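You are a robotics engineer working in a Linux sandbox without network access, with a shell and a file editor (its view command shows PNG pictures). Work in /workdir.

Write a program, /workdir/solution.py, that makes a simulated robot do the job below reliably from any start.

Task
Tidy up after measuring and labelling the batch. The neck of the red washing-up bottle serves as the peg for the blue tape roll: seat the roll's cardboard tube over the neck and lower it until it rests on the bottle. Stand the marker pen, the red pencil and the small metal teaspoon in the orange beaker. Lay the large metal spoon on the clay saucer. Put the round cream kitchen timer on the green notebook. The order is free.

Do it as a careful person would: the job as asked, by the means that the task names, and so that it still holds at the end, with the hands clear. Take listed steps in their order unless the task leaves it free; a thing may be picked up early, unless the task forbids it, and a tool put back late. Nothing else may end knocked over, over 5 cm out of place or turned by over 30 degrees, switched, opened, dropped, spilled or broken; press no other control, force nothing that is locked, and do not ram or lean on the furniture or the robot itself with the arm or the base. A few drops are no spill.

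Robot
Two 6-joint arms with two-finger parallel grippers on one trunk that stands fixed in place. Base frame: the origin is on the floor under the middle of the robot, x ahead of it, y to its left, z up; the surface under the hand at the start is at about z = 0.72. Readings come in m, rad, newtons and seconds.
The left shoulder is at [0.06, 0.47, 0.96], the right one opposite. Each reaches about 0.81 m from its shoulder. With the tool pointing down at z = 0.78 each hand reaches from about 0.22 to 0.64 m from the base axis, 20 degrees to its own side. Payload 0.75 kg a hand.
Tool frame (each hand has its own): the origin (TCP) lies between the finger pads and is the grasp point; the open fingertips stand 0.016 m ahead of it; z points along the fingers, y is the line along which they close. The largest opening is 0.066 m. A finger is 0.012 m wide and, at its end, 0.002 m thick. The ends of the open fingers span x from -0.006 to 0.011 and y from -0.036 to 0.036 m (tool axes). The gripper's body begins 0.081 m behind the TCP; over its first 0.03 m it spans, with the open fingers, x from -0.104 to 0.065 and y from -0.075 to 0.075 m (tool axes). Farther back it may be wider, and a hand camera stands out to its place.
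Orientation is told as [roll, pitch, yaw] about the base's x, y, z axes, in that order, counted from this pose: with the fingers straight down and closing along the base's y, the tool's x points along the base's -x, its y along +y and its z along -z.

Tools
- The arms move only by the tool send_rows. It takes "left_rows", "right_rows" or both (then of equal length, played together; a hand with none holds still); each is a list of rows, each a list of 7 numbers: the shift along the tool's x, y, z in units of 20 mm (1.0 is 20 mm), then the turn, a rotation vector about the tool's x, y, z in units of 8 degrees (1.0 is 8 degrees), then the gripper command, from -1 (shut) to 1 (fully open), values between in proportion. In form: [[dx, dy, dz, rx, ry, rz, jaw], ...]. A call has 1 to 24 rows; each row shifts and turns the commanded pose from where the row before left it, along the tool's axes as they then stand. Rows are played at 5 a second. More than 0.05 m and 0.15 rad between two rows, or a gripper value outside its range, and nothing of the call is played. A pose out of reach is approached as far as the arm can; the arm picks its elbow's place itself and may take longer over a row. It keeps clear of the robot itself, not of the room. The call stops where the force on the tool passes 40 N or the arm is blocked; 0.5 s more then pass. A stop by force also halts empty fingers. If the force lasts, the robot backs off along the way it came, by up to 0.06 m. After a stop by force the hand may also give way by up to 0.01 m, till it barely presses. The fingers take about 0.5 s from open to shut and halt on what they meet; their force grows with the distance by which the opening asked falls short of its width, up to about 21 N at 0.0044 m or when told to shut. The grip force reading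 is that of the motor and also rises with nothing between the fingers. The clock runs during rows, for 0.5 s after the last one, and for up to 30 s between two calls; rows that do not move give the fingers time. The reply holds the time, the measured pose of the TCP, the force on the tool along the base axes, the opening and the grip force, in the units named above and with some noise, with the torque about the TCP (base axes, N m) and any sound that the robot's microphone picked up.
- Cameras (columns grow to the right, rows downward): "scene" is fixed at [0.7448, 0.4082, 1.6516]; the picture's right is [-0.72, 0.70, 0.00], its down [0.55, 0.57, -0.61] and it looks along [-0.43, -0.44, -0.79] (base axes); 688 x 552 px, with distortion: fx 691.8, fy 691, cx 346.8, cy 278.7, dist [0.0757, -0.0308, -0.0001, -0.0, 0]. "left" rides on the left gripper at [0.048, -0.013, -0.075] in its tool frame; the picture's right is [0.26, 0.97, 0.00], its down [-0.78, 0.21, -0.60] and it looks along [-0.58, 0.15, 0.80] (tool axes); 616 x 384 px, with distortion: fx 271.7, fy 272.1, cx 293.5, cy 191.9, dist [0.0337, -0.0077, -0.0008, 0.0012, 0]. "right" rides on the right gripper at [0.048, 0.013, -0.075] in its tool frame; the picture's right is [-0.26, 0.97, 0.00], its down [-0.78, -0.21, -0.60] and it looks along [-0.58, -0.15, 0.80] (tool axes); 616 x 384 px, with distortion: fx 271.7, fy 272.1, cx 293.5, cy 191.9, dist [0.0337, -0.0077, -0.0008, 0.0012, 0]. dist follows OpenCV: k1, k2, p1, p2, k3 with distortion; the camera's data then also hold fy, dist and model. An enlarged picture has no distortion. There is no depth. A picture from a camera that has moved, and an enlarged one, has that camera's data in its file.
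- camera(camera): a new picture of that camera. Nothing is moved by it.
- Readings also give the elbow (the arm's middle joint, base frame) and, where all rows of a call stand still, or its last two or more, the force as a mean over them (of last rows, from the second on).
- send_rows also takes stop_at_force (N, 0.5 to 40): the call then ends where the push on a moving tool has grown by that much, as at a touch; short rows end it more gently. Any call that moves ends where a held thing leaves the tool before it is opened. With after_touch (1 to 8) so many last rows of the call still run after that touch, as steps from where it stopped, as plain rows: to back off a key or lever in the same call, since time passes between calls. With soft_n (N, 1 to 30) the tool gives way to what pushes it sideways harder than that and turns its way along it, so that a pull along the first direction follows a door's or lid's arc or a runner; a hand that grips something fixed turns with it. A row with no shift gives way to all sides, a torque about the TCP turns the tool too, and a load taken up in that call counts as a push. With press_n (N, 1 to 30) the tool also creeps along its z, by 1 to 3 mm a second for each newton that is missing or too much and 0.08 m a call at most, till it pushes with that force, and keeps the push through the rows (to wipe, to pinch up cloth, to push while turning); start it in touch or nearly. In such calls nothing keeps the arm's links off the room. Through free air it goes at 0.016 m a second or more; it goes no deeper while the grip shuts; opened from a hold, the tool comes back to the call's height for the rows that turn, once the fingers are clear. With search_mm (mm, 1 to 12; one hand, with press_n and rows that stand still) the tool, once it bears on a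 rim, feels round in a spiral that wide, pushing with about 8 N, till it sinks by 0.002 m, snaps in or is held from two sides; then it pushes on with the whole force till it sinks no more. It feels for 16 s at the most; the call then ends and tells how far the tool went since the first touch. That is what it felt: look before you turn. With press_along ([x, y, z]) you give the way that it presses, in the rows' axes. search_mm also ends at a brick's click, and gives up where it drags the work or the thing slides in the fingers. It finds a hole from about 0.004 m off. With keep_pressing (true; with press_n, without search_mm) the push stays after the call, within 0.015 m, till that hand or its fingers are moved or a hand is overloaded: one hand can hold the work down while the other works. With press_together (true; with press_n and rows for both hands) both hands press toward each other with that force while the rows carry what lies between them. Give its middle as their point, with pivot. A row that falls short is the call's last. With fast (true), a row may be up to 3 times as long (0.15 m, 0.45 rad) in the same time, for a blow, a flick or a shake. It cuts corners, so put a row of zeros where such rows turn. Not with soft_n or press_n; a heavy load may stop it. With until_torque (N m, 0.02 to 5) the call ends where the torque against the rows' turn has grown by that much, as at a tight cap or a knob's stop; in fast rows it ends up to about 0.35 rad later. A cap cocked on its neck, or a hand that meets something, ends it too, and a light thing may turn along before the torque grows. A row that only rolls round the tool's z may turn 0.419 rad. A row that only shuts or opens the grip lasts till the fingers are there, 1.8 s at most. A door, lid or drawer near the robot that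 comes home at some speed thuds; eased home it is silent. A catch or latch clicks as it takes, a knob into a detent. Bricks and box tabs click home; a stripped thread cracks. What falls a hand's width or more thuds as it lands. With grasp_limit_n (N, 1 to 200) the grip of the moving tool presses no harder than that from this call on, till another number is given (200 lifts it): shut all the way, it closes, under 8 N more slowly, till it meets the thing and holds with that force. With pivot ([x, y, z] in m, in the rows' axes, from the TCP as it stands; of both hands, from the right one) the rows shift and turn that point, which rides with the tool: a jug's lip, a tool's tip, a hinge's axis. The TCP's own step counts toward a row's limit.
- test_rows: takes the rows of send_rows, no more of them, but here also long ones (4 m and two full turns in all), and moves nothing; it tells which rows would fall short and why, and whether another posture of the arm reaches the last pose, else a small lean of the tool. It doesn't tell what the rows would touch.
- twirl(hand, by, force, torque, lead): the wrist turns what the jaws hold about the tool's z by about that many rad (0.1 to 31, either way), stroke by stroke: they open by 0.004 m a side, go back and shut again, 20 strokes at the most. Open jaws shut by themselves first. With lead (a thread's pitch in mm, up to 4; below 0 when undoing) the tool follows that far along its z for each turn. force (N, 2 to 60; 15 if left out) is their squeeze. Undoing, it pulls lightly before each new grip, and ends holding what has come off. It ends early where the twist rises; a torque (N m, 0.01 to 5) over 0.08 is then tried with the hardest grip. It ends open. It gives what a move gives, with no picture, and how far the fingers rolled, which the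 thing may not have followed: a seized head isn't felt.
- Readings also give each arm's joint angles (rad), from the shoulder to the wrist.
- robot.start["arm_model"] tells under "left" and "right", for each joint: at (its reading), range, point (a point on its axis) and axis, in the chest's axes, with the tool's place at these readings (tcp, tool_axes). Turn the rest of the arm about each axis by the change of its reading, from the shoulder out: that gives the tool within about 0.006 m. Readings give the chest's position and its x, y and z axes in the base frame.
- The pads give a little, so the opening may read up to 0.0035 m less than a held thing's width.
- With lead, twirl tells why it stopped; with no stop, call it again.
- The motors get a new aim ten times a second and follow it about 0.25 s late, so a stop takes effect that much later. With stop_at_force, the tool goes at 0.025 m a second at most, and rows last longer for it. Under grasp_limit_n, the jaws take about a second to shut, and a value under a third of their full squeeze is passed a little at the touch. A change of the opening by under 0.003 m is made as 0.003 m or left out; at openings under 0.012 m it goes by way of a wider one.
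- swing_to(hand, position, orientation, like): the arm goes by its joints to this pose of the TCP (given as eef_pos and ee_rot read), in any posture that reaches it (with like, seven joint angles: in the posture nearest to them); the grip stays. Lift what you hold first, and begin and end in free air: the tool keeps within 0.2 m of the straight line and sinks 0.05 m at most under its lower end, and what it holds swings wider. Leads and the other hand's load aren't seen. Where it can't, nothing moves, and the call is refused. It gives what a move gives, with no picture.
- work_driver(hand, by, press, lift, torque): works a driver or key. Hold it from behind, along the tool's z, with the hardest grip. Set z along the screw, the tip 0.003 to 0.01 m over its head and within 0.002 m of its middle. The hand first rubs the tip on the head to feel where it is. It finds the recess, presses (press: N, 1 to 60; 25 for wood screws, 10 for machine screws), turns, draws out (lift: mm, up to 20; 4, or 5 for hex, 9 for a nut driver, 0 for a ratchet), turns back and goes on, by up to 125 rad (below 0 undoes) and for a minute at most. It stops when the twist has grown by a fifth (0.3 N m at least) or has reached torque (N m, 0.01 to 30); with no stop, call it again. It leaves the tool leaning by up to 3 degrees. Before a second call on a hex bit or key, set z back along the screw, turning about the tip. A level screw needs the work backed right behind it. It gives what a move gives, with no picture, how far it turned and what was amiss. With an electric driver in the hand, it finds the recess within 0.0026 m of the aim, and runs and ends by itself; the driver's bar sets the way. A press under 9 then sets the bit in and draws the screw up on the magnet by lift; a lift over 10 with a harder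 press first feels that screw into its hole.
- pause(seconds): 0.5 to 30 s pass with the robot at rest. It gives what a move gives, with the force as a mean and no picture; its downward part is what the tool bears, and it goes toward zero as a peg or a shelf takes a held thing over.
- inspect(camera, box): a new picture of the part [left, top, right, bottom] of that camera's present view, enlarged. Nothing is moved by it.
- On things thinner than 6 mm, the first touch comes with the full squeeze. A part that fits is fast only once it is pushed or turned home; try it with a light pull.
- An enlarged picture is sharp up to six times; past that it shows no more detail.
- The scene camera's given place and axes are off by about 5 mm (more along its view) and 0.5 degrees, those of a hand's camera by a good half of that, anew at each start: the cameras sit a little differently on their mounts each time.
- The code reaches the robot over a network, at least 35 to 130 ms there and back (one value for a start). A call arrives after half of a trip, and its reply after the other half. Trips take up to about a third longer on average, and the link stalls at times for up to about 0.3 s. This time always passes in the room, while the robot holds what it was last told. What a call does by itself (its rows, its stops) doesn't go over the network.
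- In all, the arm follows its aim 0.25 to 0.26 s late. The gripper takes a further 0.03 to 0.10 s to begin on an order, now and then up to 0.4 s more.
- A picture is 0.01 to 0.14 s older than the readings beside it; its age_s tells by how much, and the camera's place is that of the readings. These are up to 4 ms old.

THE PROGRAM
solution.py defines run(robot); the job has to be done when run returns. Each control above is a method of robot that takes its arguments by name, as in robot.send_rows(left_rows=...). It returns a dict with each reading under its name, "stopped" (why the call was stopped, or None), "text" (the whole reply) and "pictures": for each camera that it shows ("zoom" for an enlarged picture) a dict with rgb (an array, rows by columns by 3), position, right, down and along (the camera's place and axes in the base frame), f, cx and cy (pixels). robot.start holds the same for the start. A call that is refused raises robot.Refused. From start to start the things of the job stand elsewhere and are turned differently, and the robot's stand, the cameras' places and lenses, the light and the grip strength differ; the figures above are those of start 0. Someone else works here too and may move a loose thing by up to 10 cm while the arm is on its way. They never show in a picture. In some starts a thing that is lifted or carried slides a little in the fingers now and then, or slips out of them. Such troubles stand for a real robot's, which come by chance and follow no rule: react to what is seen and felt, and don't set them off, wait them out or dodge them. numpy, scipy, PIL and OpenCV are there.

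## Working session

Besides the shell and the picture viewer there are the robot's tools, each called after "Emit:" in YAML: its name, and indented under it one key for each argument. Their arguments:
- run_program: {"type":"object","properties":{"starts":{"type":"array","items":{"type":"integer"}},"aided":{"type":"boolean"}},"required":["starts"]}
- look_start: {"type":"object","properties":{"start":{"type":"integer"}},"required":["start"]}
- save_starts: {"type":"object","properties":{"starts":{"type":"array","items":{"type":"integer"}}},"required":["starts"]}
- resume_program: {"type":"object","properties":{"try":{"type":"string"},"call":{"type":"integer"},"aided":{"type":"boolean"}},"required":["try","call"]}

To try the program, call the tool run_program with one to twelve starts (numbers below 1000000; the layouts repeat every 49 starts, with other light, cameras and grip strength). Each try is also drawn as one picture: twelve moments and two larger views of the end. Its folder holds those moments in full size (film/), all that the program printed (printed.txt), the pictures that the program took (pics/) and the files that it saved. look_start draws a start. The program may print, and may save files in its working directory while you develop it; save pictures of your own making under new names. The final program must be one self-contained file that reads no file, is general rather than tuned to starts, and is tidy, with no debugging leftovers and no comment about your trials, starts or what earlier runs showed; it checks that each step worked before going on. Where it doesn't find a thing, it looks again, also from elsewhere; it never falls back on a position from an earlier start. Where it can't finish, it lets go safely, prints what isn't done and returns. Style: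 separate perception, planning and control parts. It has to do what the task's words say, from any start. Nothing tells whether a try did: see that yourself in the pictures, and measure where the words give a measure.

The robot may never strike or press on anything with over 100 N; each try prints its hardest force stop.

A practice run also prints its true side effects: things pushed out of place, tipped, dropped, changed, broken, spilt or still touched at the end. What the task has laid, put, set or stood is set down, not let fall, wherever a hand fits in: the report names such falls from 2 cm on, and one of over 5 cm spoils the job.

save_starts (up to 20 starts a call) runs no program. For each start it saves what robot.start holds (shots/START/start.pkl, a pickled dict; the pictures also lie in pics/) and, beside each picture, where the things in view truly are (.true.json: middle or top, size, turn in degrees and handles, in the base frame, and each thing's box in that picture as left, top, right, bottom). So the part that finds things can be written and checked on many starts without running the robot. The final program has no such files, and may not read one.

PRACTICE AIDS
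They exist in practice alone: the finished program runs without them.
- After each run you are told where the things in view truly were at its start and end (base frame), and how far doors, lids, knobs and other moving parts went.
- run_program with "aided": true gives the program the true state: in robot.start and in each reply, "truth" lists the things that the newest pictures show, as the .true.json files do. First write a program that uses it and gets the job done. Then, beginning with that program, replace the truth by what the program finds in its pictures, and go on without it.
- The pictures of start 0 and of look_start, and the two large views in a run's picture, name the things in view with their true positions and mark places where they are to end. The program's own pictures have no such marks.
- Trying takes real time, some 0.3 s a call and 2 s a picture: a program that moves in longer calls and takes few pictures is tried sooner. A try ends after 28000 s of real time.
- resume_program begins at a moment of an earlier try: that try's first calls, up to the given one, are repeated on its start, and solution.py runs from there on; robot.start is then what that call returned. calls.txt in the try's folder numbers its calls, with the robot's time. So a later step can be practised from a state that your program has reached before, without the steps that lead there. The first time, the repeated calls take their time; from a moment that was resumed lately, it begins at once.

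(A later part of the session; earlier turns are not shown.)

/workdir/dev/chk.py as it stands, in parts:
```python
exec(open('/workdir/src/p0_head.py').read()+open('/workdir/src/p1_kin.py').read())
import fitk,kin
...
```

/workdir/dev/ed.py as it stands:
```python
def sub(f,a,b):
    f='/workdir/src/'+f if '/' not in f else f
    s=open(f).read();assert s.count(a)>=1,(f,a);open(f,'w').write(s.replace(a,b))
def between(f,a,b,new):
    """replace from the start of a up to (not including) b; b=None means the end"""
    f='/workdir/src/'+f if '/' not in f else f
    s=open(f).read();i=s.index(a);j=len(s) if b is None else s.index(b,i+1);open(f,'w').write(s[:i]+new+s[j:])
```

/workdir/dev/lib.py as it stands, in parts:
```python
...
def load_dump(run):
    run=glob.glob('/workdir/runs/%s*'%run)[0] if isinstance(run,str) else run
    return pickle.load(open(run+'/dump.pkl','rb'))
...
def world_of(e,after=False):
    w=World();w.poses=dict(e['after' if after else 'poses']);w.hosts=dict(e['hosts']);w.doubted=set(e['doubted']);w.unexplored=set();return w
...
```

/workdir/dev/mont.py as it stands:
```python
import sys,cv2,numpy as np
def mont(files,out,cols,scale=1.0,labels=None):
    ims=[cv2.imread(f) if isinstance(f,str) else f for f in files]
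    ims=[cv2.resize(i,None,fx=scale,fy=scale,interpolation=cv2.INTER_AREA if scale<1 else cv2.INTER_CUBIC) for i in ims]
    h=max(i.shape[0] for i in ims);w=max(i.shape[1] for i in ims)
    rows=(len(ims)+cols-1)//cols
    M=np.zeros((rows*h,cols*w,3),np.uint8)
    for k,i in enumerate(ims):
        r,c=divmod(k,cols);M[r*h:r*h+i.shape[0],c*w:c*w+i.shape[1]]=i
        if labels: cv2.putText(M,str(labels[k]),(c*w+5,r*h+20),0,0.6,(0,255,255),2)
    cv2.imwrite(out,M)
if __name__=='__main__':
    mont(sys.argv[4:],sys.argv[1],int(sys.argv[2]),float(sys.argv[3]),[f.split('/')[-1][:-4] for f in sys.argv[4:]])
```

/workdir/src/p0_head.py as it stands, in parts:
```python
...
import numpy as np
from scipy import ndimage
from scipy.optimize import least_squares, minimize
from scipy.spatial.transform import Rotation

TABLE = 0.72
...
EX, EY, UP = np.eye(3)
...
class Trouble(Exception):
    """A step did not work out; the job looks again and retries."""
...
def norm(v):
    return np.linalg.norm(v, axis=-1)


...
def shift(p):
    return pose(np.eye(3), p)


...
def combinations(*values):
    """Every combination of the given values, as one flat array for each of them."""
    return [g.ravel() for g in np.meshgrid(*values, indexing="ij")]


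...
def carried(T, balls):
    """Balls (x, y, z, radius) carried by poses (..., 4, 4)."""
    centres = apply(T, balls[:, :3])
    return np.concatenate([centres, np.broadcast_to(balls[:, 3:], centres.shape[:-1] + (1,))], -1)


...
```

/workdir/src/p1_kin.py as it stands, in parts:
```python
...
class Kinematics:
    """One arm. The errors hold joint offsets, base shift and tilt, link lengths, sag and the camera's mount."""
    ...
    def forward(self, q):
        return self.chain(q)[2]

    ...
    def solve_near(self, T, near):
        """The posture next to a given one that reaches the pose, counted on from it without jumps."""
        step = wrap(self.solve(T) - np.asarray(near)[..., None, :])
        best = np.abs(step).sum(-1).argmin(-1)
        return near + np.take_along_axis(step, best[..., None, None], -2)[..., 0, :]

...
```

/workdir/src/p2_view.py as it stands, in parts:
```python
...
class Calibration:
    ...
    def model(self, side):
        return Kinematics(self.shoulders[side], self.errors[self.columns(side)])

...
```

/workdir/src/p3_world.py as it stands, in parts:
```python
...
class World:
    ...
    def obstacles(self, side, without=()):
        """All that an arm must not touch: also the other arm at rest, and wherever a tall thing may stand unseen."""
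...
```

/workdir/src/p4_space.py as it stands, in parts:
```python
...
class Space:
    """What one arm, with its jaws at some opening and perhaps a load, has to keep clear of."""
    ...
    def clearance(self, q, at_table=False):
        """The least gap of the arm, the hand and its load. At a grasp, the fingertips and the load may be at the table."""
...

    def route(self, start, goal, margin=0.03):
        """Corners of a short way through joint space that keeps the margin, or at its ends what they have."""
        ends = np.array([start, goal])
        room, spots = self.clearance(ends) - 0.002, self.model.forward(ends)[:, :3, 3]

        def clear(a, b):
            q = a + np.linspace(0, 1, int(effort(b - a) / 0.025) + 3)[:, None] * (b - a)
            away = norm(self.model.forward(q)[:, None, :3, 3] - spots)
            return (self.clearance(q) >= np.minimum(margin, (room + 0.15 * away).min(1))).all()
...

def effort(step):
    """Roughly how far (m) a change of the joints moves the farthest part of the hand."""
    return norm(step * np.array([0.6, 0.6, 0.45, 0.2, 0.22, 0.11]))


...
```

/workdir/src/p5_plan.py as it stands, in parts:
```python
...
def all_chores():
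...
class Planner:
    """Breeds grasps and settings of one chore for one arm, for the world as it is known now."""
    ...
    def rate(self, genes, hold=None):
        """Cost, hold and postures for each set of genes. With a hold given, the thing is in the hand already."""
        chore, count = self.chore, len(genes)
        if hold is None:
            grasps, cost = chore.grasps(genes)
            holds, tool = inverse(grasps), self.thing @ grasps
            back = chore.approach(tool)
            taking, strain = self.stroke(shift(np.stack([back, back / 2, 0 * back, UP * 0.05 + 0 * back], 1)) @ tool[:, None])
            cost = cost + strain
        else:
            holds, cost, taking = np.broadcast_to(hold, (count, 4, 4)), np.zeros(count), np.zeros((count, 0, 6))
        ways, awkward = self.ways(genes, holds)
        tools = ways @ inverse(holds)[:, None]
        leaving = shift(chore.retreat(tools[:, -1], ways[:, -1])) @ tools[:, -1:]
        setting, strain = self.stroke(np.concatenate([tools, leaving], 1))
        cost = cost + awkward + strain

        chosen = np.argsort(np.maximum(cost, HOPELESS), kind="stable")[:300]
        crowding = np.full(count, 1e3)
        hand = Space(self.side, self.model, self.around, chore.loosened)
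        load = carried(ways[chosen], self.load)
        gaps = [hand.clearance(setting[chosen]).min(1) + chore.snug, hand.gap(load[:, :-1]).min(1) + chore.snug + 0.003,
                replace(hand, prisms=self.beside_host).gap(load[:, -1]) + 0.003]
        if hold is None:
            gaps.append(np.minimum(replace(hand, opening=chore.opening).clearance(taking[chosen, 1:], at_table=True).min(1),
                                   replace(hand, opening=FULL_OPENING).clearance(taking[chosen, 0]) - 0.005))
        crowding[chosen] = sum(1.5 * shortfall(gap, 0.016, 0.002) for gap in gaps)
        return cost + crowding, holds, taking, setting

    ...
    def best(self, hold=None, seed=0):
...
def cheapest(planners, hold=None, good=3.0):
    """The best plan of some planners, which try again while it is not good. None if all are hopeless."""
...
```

View /workdir/dev/m.png

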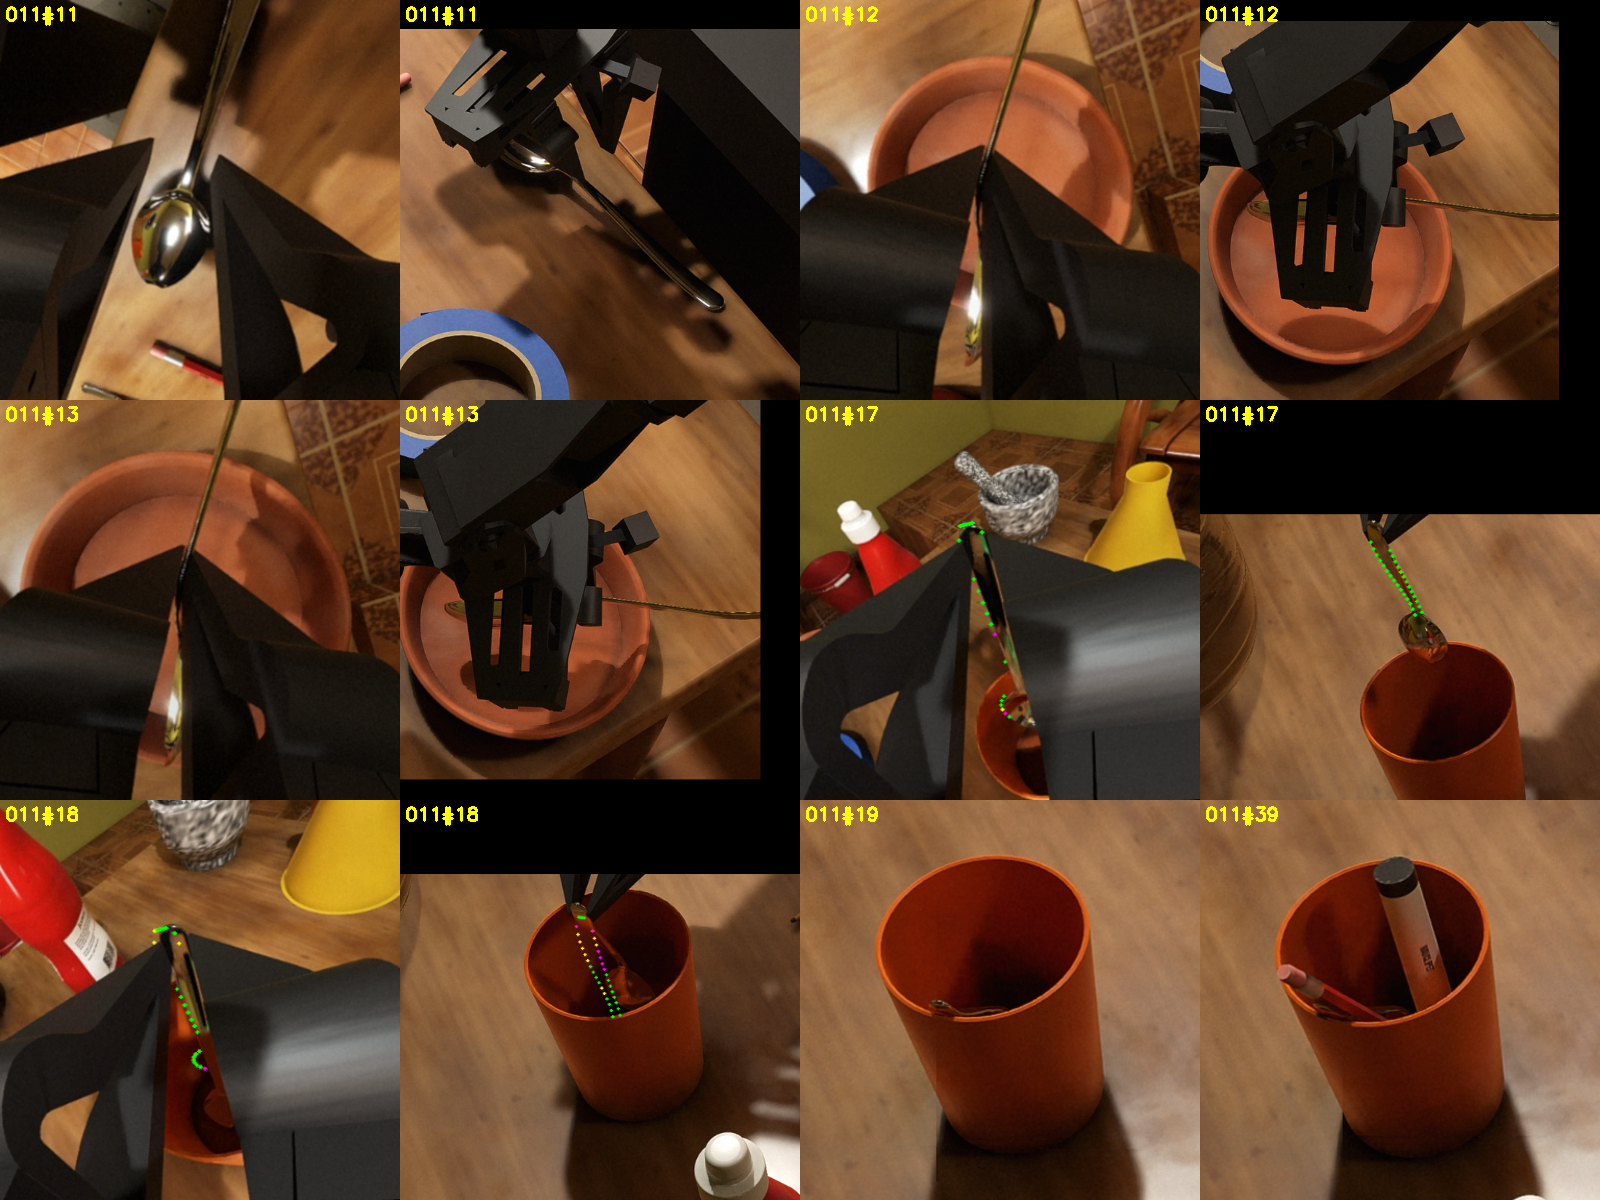

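```bash
cd /workdir; ls runs/011_start1/pics | sed 's/[0-9]*_//' | sort | uniq -c; sed -n '136,146p' runs/011_start1/calls.txt | cut -c1-150; du -sh runs; df -h . | tail -1
cat > solution.py <<'E'
import numpy as np
def run(robot):
    def sp(r): 
        t=[t for t in r['truth'] if t['name']=='spoon']
        return (t[0]['centre'],t[0]['tilt'],t[0]['yaw']) if t else None
    def rows(R,**k):
        r=robot.send_rows(left_rows=R,**k);return r
    o=24/33-1
    print(robot.start['left_gripper_width'])
    for op in (14,10,7,4):
        r=rows([[0,0,0,0,0,0,op/33-1]]*2,grasp_limit_n=200);print(op,r['left_gripper_width'],r['left_gripper_force'],sp(r))
    r=rows([[0,0,0,0,0,0,-1]]*2);print(r['left_gripper_width'],r['left_gripper_force'],sp(r))
    for k in range(3):
        r=rows([[0,0,-0.4,0,0,0,-1]]*2);print('up',r['left_gripper_width'],r['left_gripper_force'],sp(r))
    r=robot.pause(seconds=10);print(r['left_gripper_width'],sp(r))
E
```

```text
     25 left.json
     25 left.png
     22 right.json
     22 right.png
      1 scene.json
      1 scene.png
    117 zoom.json
    117 zoom.png
136 271.9 s send_rows
137 271.9 s camera
138 272.7 s inspect
139 274.6 s send_rows
140 275.5 s send_rows
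141 276.3 s send_rows
142 277.1 s send_rows
143 278.3 s send_rows
144 279.9 s send_rows
145 283.7 s send_rows
146 283.7 s camera
1019M	runs
/dev/vda        252G  2.8G   79G   4% /
```

Emit:
resume_program:
  try: "011_start1"
  call: 142
  aided: true

```text
start 1: the program ran to its end; ended at 296 s after 9 calls; force stops 0; side effects: tablespoon is still touched; picture: runs/012_start1/film.png
truly, at the start (base frame, m): kitchen timer middle [0.533, -0.183, 0.737], turned 143.0 degrees; notebook middle [0.307, -0.311, 0.726], turned -62.0 degrees; spoon middle [0.237, 0.1, 0.729], turned -78.0 degrees; plant saucer middle [0.42, 0.34, 0.734], turned -90.0 degrees; marker pen middle [0.418, 0.051, 0.729], turned 11.0 degrees; orange beaker middle [0.579, 0.025, 0.778], turned 36.0 degrees; pencil middle [0.366, -0.04, 0.724], turned 7.0 degrees; teaspoon middle [0.322, -0.116, 0.727], turned 15.0 degrees; masking tape middle [0.383, 0.179, 0.732], turned -11.0 degrees; washing-up liquid middle [0.591, 0.235, 0.832], turned -136.0 degrees; dial middle [0.533, -0.183, 0.768], turned to 0.0 degrees (shut 0.0, open 355.0); big vinegar bottle middle [0.731, -0.207, 0.913], turned -46.0 degrees
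truly, at the end (base frame, m): kitchen timer middle [0.308, -0.313, 0.75], turned -106.0 degrees; notebook middle [0.307, -0.311, 0.726], turned -62.0 degrees; spoon middle [0.244, 0.095, 0.778], turned -68.0 degrees; plant saucer middle [0.42, 0.34, 0.734], turned -90.0 degrees; marker pen middle [0.418, 0.051, 0.729], turned 11.0 degrees; orange beaker middle [0.579, 0.025, 0.778], turned 36.0 degrees; pencil middle [0.366, -0.04, 0.724], turned 7.0 degrees; teaspoon middle [0.322, -0.116, 0.727], turned 15.0 degrees; masking tape middle [0.383, 0.179, 0.732], turned -8.0 degrees; washing-up liquid middle [0.591, 0.235, 0.832], turned -136.0 degrees; dial middle [0.308, -0.313, 0.781], turned to 0.0 degrees (shut 0.0, open 355.0)
truly, parts that move: dial turns from 0 (shut) to 355 (open) degrees: 0 at the start, 0 to 0 on the way, 0 at the end
0.0235
14 0.0135 0.1 ([0.237, 0.1, 0.729], 0, -78.0)
10 0.0092 0.1 ([0.235, 0.099, 0.729], 16, -78.0)
7 0.0067 0.3 ([0.236, 0.1, 0.729], 17, -77.0)
4 0.0046 0.2 ([0.236, 0.101, 0.731], 43, -68.0)
0.0016 33.5 ([0.238, 0.101, 0.735], 77, -67.0)
up 0.0016 32.8 ([0.237, 0.103, 0.745], 77, -68.0)
up 0.0016 33.2 ([0.24, 0.1, 0.759], 77, -68.0)
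up 0.0016 32.9 ([0.242, 0.097, 0.774], 77, -68.0)
0.0016 ([0.244, 0.095, 0.778], 77, -68.0)
```

```bash
cd /workdir; rm -rf runs/00[1-9]*/pics runs/010*/pics runs/00[1-9]*/film runs/010*/film; cd dev; cat > t29.py <<'E'
from lib import *
import time
D=load_dump('011');e=D[8];w=world_of(e,True)
class A:
    def __init__(s,side): s.side=side;s.model=Kinematics([0.06,0.47 if side=='left' else -0.47,0.96])
c=all_chores()[1];a=A('left');p=cheapest([Planner(w,c,a)]);print(p.taking[-1],p.setting[0])
sp=Space('left',a.model,w.obstacles('left',['tape']),0.017,carried(p.hold,w.shapes['tape'].balls))
q=np.linspace(p.taking[-1],p.setting[0],15);print(sp.clearance(q)*1000)
t0=time.time()
try: print(sp.route(q[0],q[-1]))
except Trouble as x: print(x)
print(time.time()-t0)
E
python t29.py
```

```text
[-1.034  0.735  1.554  0.503  1.392  0.601] [-0.592  0.444  1.329  0.696  1.135  1.784]
[ 42.615  48.005  55.114  64.253  61.661  46.714  30.686  16.598   4.311  -3.939 -10.73  -18.755  -3.784  15.3    39.918]
[array([-0.689,  0.385,  1.303,  0.746,  1.049,  1.823]), array([-0.592,  0.444,  1.329,  0.696,  1.135,  1.784])]
0.1431736946105957
```

```bash
cd /workdir/dev; cat >> t29.py <<'E'
P=Planner(w,c,a);rng=np.random.default_rng(0)
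for seed in range(4):
    p=P.best(seed=seed);print(p.genes[:5],p.taking[-1],p.setting[0])
    sp=Space('left',a.model,w.obstacles('left',['tape']),0.017,carried(p.hold,w.shapes['tape'].balls))
    q=np.linspace(p.taking[-1],p.setting[0],15);print(sp.clearance(q)*1000)
    try: print(sp.route(q[0],q[-1]))
    except Trouble as x: print(x)
E
python t29.py | tail -12; sed -n '114,119p' ../runs/011_start1/calls.txt
```

```text
[0.203 0.867 0.882 0.441 1.   ] [-1.034  0.735  1.554  0.503  1.392  0.601] [-0.592  0.444  1.329  0.696  1.135  1.784]
[ 42.615  48.005  55.114  64.253  61.661  46.714  30.686  16.598   4.311  -3.939 -10.73  -18.755  -3.784  15.3    39.918]
[array([-0.689,  0.385,  1.303,  0.746,  1.049,  1.823]), array([-0.592,  0.444,  1.329,  0.696,  1.135,  1.784])]
[0.205 0.871 0.225 0.567 0.966] [-1.035  0.742  1.544  0.501  1.404  0.595] [-0.593  0.441  1.336  0.704  1.128  1.78 ]
[ 42.615  47.891  54.93   64.002  61.387  46.367  30.342  16.322   3.885  -4.263 -11.167 -18.881  -3.531  15.328  39.919]
[array([-0.69 ,  0.383,  1.31 ,  0.754,  1.043,  1.819]), array([-0.593,  0.441,  1.336,  0.704,  1.128,  1.78 ])]
[0.372 0.063 0.149 0.214 0.93 ] [-0.862  0.427  2.334 -0.093 -0.45   0.047] [-0.165  0.632  1.062 -0.831  1.518  1.69 ]
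[ 42.615  37.496  37.441  41.422  28.29    9.471  -7.368 -24.04  -30.974 -29.31  -21.684 -11.582   4.581  18.915  39.918]
[array([-0.628,  0.37 ,  1.675, -0.571,  0.551,  1.055]), array([-0.253,  0.552,  1.061, -0.848,  1.367,  1.626]), array([-0.165,  0.632,  1.062, -0.831,  1.518,  1.69 ])]
[0.365 0.061 0.695 0.947 0.516] [-0.84   0.425  2.344  0.017 -0.462 -0.008] [-0.163  0.638  1.055 -0.837  1.527  1.696]
[ 42.615  36.263  36.097  40.016  21.97    2.732 -14.631 -30.059 -33.949 -27.507 -19.822  -7.027   8.107  20.73   39.92 ]
[array([-0.618,  0.373,  1.675, -0.533,  0.552,  1.038]), array([-0.363,  0.402,  1.235, -0.712,  0.962,  1.198]), array([-0.163,  0.638,  1.055, -0.837,  1.527,  1.696])]
114 237.0 s send_rows
115 238.2 s send_rows
116 240.4 s send_rows
117 242.5 s send_rows
118 245.7 s send_rows
119 251.1 s send_rows
```

```bash
cd /workdir/dev; python - <<'E'
from ed import *
sub('p0_head.py','from scipy import ndimage\nfrom scipy.optimize import least_squares, minimize\n','from scipy.optimize import least_squares\nfrom scipy.sparse.csgraph import dijkstra\n')
between('p4_space.py','    def route(self','def effort','''    def waypoints(self, start, goal, count=500):
        """Postures that might serve on a way: round both ends, straight above and behind them, and between."""
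        chance = np.random.default_rng(0)
        share = np.clip(chance.uniform(-0.4, 1.4, (count, 1)), 0, 1)
        noise = chance.normal(size=(count, 6)) * [0.25, 0.25, 0.3, 0.2, 0.3, 0.15] - [0, 0.4, 0, 0, 0, 0]
        postures = [start + share * (goal - start) + chance.uniform(0.05, 1, (count, 1)) * noise]
        up, back = combinations([0, 0.03, 0.06, 0.1, 0.15, 0.2], [0, 0.04, 0.09])
        for q in (start, goal):
            postures.append(self.model.solve_near(shift(np.outer(up, UP)) @ self.model.forward(q) @ shift(np.outer(-back, UP)), q))
        postures = np.vstack(postures)
        over_table = self.model.forward(postures)[:, 0, 3] > 0.25
        return postures[(self.model.margin(postures) > 0.02) & (over_table | (len(self.load) == 0))]

    def route(self, start, goal):
        """Corners of a short way through joint space, with a wide margin if there is room for one."""
        for margin in (0.03, 0.015, 0.007):
            corners = self.route_with(start, goal, margin)
            if corners is not None:
                return corners
        raise Trouble(f"no free way for the {self.side} arm")

    def route_with(self, start, goal, margin):
        """The shortest way by the waypoints that keeps the margin, or near its ends what they have."""
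        ends = np.array([start, goal])
        room, spots = self.clearance(ends) - 0.002, self.model.forward(ends)[:, :3, 3]

        def clear(q):
            away = norm(self.model.forward(q)[:, None, :3, 3] - spots)
            return self.clearance(q) >= np.minimum(margin, (room + 5 * margin * away).min(1))

        def joined(a, b):
            return clear(np.linspace(a, b, int(effort(b - a) / 0.02) + 3)).all()

        if joined(start, goal):
            return [goal]
        nodes = self.waypoints(start, goal)
        nodes = np.vstack([ends, nodes[clear(nodes)]])
        lengths, tried = effort(nodes[:, None] - nodes) ** 1.2 + 0.02, {}
        for _ in range(400):
            onward, way = dijkstra(lengths, indices=1, return_predecessors=True)[1], [0]
            while way[-1] > 1 or len(way) == 1:
                way.append(onward[way[-1]])
            if way[-1] != 1:
                return None
            for leg in zip(way, way[1:]):
                tried[leg] = tried.get(leg) or joined(*nodes[list(leg)])
                lengths[leg] = lengths[leg[::-1]] = lengths[leg] * tried[leg]
            if all(tried[leg] for leg in zip(way, way[1:])):
                return nodes[way[1:]]
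        return None


''')
sub('p5_plan.py','''        cost = cost + awkward + strain
''','''        cost = cost + awkward + strain + 0.7 * effort(taking[:, -1:] - setting[:, :1]).sum(1) ** 2
''')
E
python t29.py | tail -12
```

```text
[0.207 0.875 0.276 0.907 0.702] [-1.035  0.751  1.53   0.497  1.42   0.587] [-0.594  0.436  1.348  0.716  1.115  1.777]
[ 42.615  47.717  54.662  63.636  60.934  45.783  29.773  15.875   3.211  -4.714 -11.897 -18.948  -3.071  15.449  39.92 ]
[[-0.93   0.627  1.436  0.644  1.33   0.85 ]
 [-0.795  0.445  1.342  0.729  1.265  1.345]
 [-0.655  0.409  1.367  0.809  1.173  1.731]
 [-0.594  0.436  1.348  0.716  1.115  1.777]]
[0.201 0.869 0.763 0.968 0.534] [-1.036  0.732  1.562  0.511  1.386  0.605] [-0.595  0.438  1.344  0.715  1.122  1.774]
[ 42.615  48.048  55.215  64.402  61.645  46.712  30.682  16.517   4.562  -3.549 -10.692 -18.439  -3.833  15.842  39.925]
[[-0.932  0.613  1.459  0.654  1.307  0.863]
 [-0.796  0.438  1.354  0.735  1.254  1.351]
 [-0.656  0.41   1.364  0.809  1.179  1.728]
 [-0.595  0.438  1.344  0.715  1.122  1.774]]
```

```bash
cd /workdir && ls -la . src dev runs | head -120 && wc -l src/*.py && cat build.sh
```

```text
.:
total 44
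drwxr-xr-x  9 agent agent 4096 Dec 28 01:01 .
drwxr-xr-x 22 root  root  4096 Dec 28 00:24 ..
drwxr-xr-x  2 agent agent 4096 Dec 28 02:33 __pycache__
-rwxr-xr-x  1 agent agent  118 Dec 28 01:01 build.sh
drwxr-xr-x  4 agent agent 4096 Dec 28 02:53 dev
drwxr-xr-x  2 agent agent 4096 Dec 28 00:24 pics
drwxr-xr-x 30 agent agent 4096 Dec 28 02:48 runs
drwxr-xr-x 22 agent agent 4096 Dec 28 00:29 shots
-rw-r--r--  1 agent agent  752 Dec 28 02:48 solution.py
drwxr-xr-x  2 agent agent 4096 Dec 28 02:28 src
drwxr-xr-x  3 agent agent 4096 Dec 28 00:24 start0

dev:
total 32364
drwxr-xr-x 4 agent agent    4096 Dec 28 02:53 .
drwxr-xr-x 9 agent agent    4096 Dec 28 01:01 ..
drwxr-xr-x 2 agent agent    4096 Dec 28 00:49 __pycache__
-rw-r--r-- 1 agent agent 2215085 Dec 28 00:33 b.png
-rw-r--r-- 1 agent agent     441 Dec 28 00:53 chk.py
-rw-r--r-- 1 agent agent    4014 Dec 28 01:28 collect.py
drwxr-xr-x 2 agent agent    4096 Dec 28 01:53 data
-rw-r--r-- 1 agent agent    4504 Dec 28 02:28 debug.py
-rw-r--r-- 1 agent agent  507006 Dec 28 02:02 diffs.pkl
-rw-r--r-- 1 agent agent     411 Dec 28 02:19 ed.py
-rw-r--r-- 1 agent agent    2324 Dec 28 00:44 fitk.py
-rw-r--r-- 1 agent agent   50490 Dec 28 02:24 found.pkl
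-rw-r--r-- 1 agent agent 3397001 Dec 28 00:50 g.png
-rw-r--r-- 1 agent agent    3362 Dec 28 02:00 gauge.pkl
-rw-r--r-- 1 agent agent    1139 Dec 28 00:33 geo.py
-rw-r--r-- 1 agent agent 3088837 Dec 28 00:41 h.png
-rw-r--r-- 1 agent agent    1584 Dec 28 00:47 kin.py
-rw-r--r-- 1 agent agent    4011 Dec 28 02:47 lib.py
-rw-r--r-- 1 agent agent 2385021 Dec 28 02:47 m.png
-rw-r--r-- 1 agent agent 3662689 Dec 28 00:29 m0.png
-rw-r--r-- 1 agent agent 1209811 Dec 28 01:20 m1.png
-rw-r--r-- 1 agent agent 3694802 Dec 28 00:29 m12.png
-rw-r--r-- 1 agent agent 3604169 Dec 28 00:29 m6.png
-rw-r--r-- 1 agent agent    2098 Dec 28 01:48 mkdata.py
-rw-r--r-- 1 agent agent     755 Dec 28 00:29 mont.py
-rw-r--r-- 1 agent agent  895479 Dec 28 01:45 mos.png
-rw-r--r-- 1 agent agent     970 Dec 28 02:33 o1.txt
-rw-r--r-- 1 agent agent     970 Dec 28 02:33 o2.txt
-rwxr-xr-x 1 agent agent     261 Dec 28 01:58 par.sh
-rw-r--r-- 1 agent agent   24937 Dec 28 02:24 r1.pkl
-rw-r--r-- 1 agent agent   24937 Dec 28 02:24 r2.pkl
-rw-r--r-- 1 agent agent    6144 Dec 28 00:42 reg.py
-rw-r--r-- 1 agent agent     834 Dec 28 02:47 show.py
-rw-r--r-- 1 agent agent    1281 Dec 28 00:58 t1.py
-rw-r--r-- 1 agent agent    1007 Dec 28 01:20 t10.py
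-rw-r--r-- 1 agent agent     480 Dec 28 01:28 t11.py
-rw-r--r-- 1 agent agent     484 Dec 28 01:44 t12.py
-rw-r--r-- 1 agent agent     171 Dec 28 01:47 t13.py
-rw-r--r-- 1 agent agent     768 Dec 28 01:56 t14.py
-rw-r--r-- 1 agent agent    1141 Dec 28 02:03 t15.py
-rw-r--r-- 1 agent agent     626 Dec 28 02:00 t16.py
-rw-r--r-- 1 agent agent     539 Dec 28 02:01 t17.py
-rw-r--r-- 1 agent agent     839 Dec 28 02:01 t18.py
-rw-r--r-- 1 agent agent     844 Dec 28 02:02 t19.py
-rw-r--r-- 1 agent agent    1639 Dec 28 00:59 t2.py
-rw-r--r-- 1 agent agent     778 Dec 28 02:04 t20.py
-rw-r--r-- 1 agent agent    1163 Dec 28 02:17 t21.py
-rw-r--r-- 1 agent agent     191 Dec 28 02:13 t22.py
-rw-r--r-- 1 agent agent    1259 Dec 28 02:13 t23.py
-rw-r--r-- 1 agent agent    1166 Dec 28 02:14 t24.py
-rw-r--r-- 1 agent agent     716 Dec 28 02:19 t25.py
-rw-r--r-- 1 agent agent     414 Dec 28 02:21 t26.py
-rw-r--r-- 1 agent agent    1101 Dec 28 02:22 t27.py
-rw-r--r-- 1 agent agent    1028 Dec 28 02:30 t28.py
-rw-r--r-- 1 agent agent     936 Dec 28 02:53 t29.py
-rw-r--r-- 1 agent agent    1555 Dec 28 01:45 t3.py
-rw-r--r-- 1 agent agent     356 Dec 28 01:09 t4.py
-rw-r--r-- 1 agent agent     923 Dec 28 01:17 t5.py
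-rw-r--r-- 1 agent agent    1101 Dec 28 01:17 t6.py
-rw-r--r-- 1 agent agent    1064 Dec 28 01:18 t7.py
-rw-r--r-- 1 agent agent     563 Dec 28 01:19 t8.py
-rw-r--r-- 1 agent agent    1842 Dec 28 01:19 t9.py
-rw-r--r-- 1 agent agent 4499485 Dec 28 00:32 z10.png
-rw-r--r-- 1 agent agent 3634729 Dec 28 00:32 z3.png

runs:
total 120
drwxr-xr-x 30 agent agent 4096 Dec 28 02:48 .
drwxr-xr-x  9 agent agent 4096 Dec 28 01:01 ..
drwxr-xr-x  2 agent agent 4096 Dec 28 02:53 002_start12
drwxr-xr-x  2 agent agent 4096 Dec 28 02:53 003_start10
drwxr-xr-x  2 agent agent 4096 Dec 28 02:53 003_start3
drwxr-xr-x  2 agent agent 4096 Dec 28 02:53 004_start5
drwxr-xr-x  2 agent agent 4096 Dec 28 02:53 005_start5
drwxr-xr-x  2 agent agent 4096 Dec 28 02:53 006_start0
drwxr-xr-x  2 agent agent 4096 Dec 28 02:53 007_start1
drwxr-xr-x  2 agent agent 4096 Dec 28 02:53 007_start2
drwxr-xr-x  2 agent agent 4096 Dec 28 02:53 007_start3
drwxr-xr-x  2 agent agent 4096 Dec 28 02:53 007_start4
drwxr-xr-x  2 agent agent 4096 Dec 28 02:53 008_start5
drwxr-xr-x  2 agent agent 4096 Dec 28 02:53 008_start6
drwxr-xr-x  2 agent agent 4096 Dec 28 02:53 009_start6
drwxr-xr-x  2 agent agent 4096 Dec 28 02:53 009_start7
drwxr-xr-x  2 agent agent 4096 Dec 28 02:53 009_start8
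drwxr-xr-x  2 agent agent 4096 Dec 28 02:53 009_start9
drwxr-xr-x  2 agent agent 4096 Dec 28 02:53 010_start10
drwxr-xr-x  2 agent agent 4096 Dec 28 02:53 010_start11
drwxr-xr-x  2 agent agent 4096 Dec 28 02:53 010_start12
drwxr-xr-x  2 agent agent 4096 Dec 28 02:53 010_start13
drwxr-xr-x  2 agent agent 4096 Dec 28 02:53 010_start14
drwxr-xr-x  2 agent agent 4096 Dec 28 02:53 010_start15
drwxr-xr-x  2 agent agent 4096 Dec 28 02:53 010_start16
drwxr-xr-x  2 agent agent 4096 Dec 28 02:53 010_start17
drwxr-xr-x  2 agent agent 4096 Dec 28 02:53 010_start18
drwxr-xr-x  2 agent agent 4096 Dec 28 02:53 010_start19
drwxr-xr-x  4 agent agent 4096 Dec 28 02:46 011_start1
drwxr-xr-x  3 agent agent 4096 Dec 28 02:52 012_start1

src:
total 116
drwxr-xr-x 2 agent agent  4096 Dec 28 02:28 .
drwxr-xr-x 9 agent agent  4096 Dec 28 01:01 ..
-rw-r--r-- 1 agent agent  5843 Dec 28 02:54 p0_head.py
-rw-r--r-- 1 agent agent  4968 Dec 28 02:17 p1_kin.py
  167 src/p0_head.py
  101 src/p1_kin.py
  307 src/p2_view.py
  337 src/p3_find.py
  113 src/p3_world.py
  126 src/p4_space.py
  268 src/p5_plan.py
  171 src/p6_ctrl.py
  227 src/p7_job.py
 1817 total
#!/bin/bash
cd /workdir; cat src/p[0-9]*.py "$@" > solution.py; python -m py_compile solution.py && wc -l solution.py
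```

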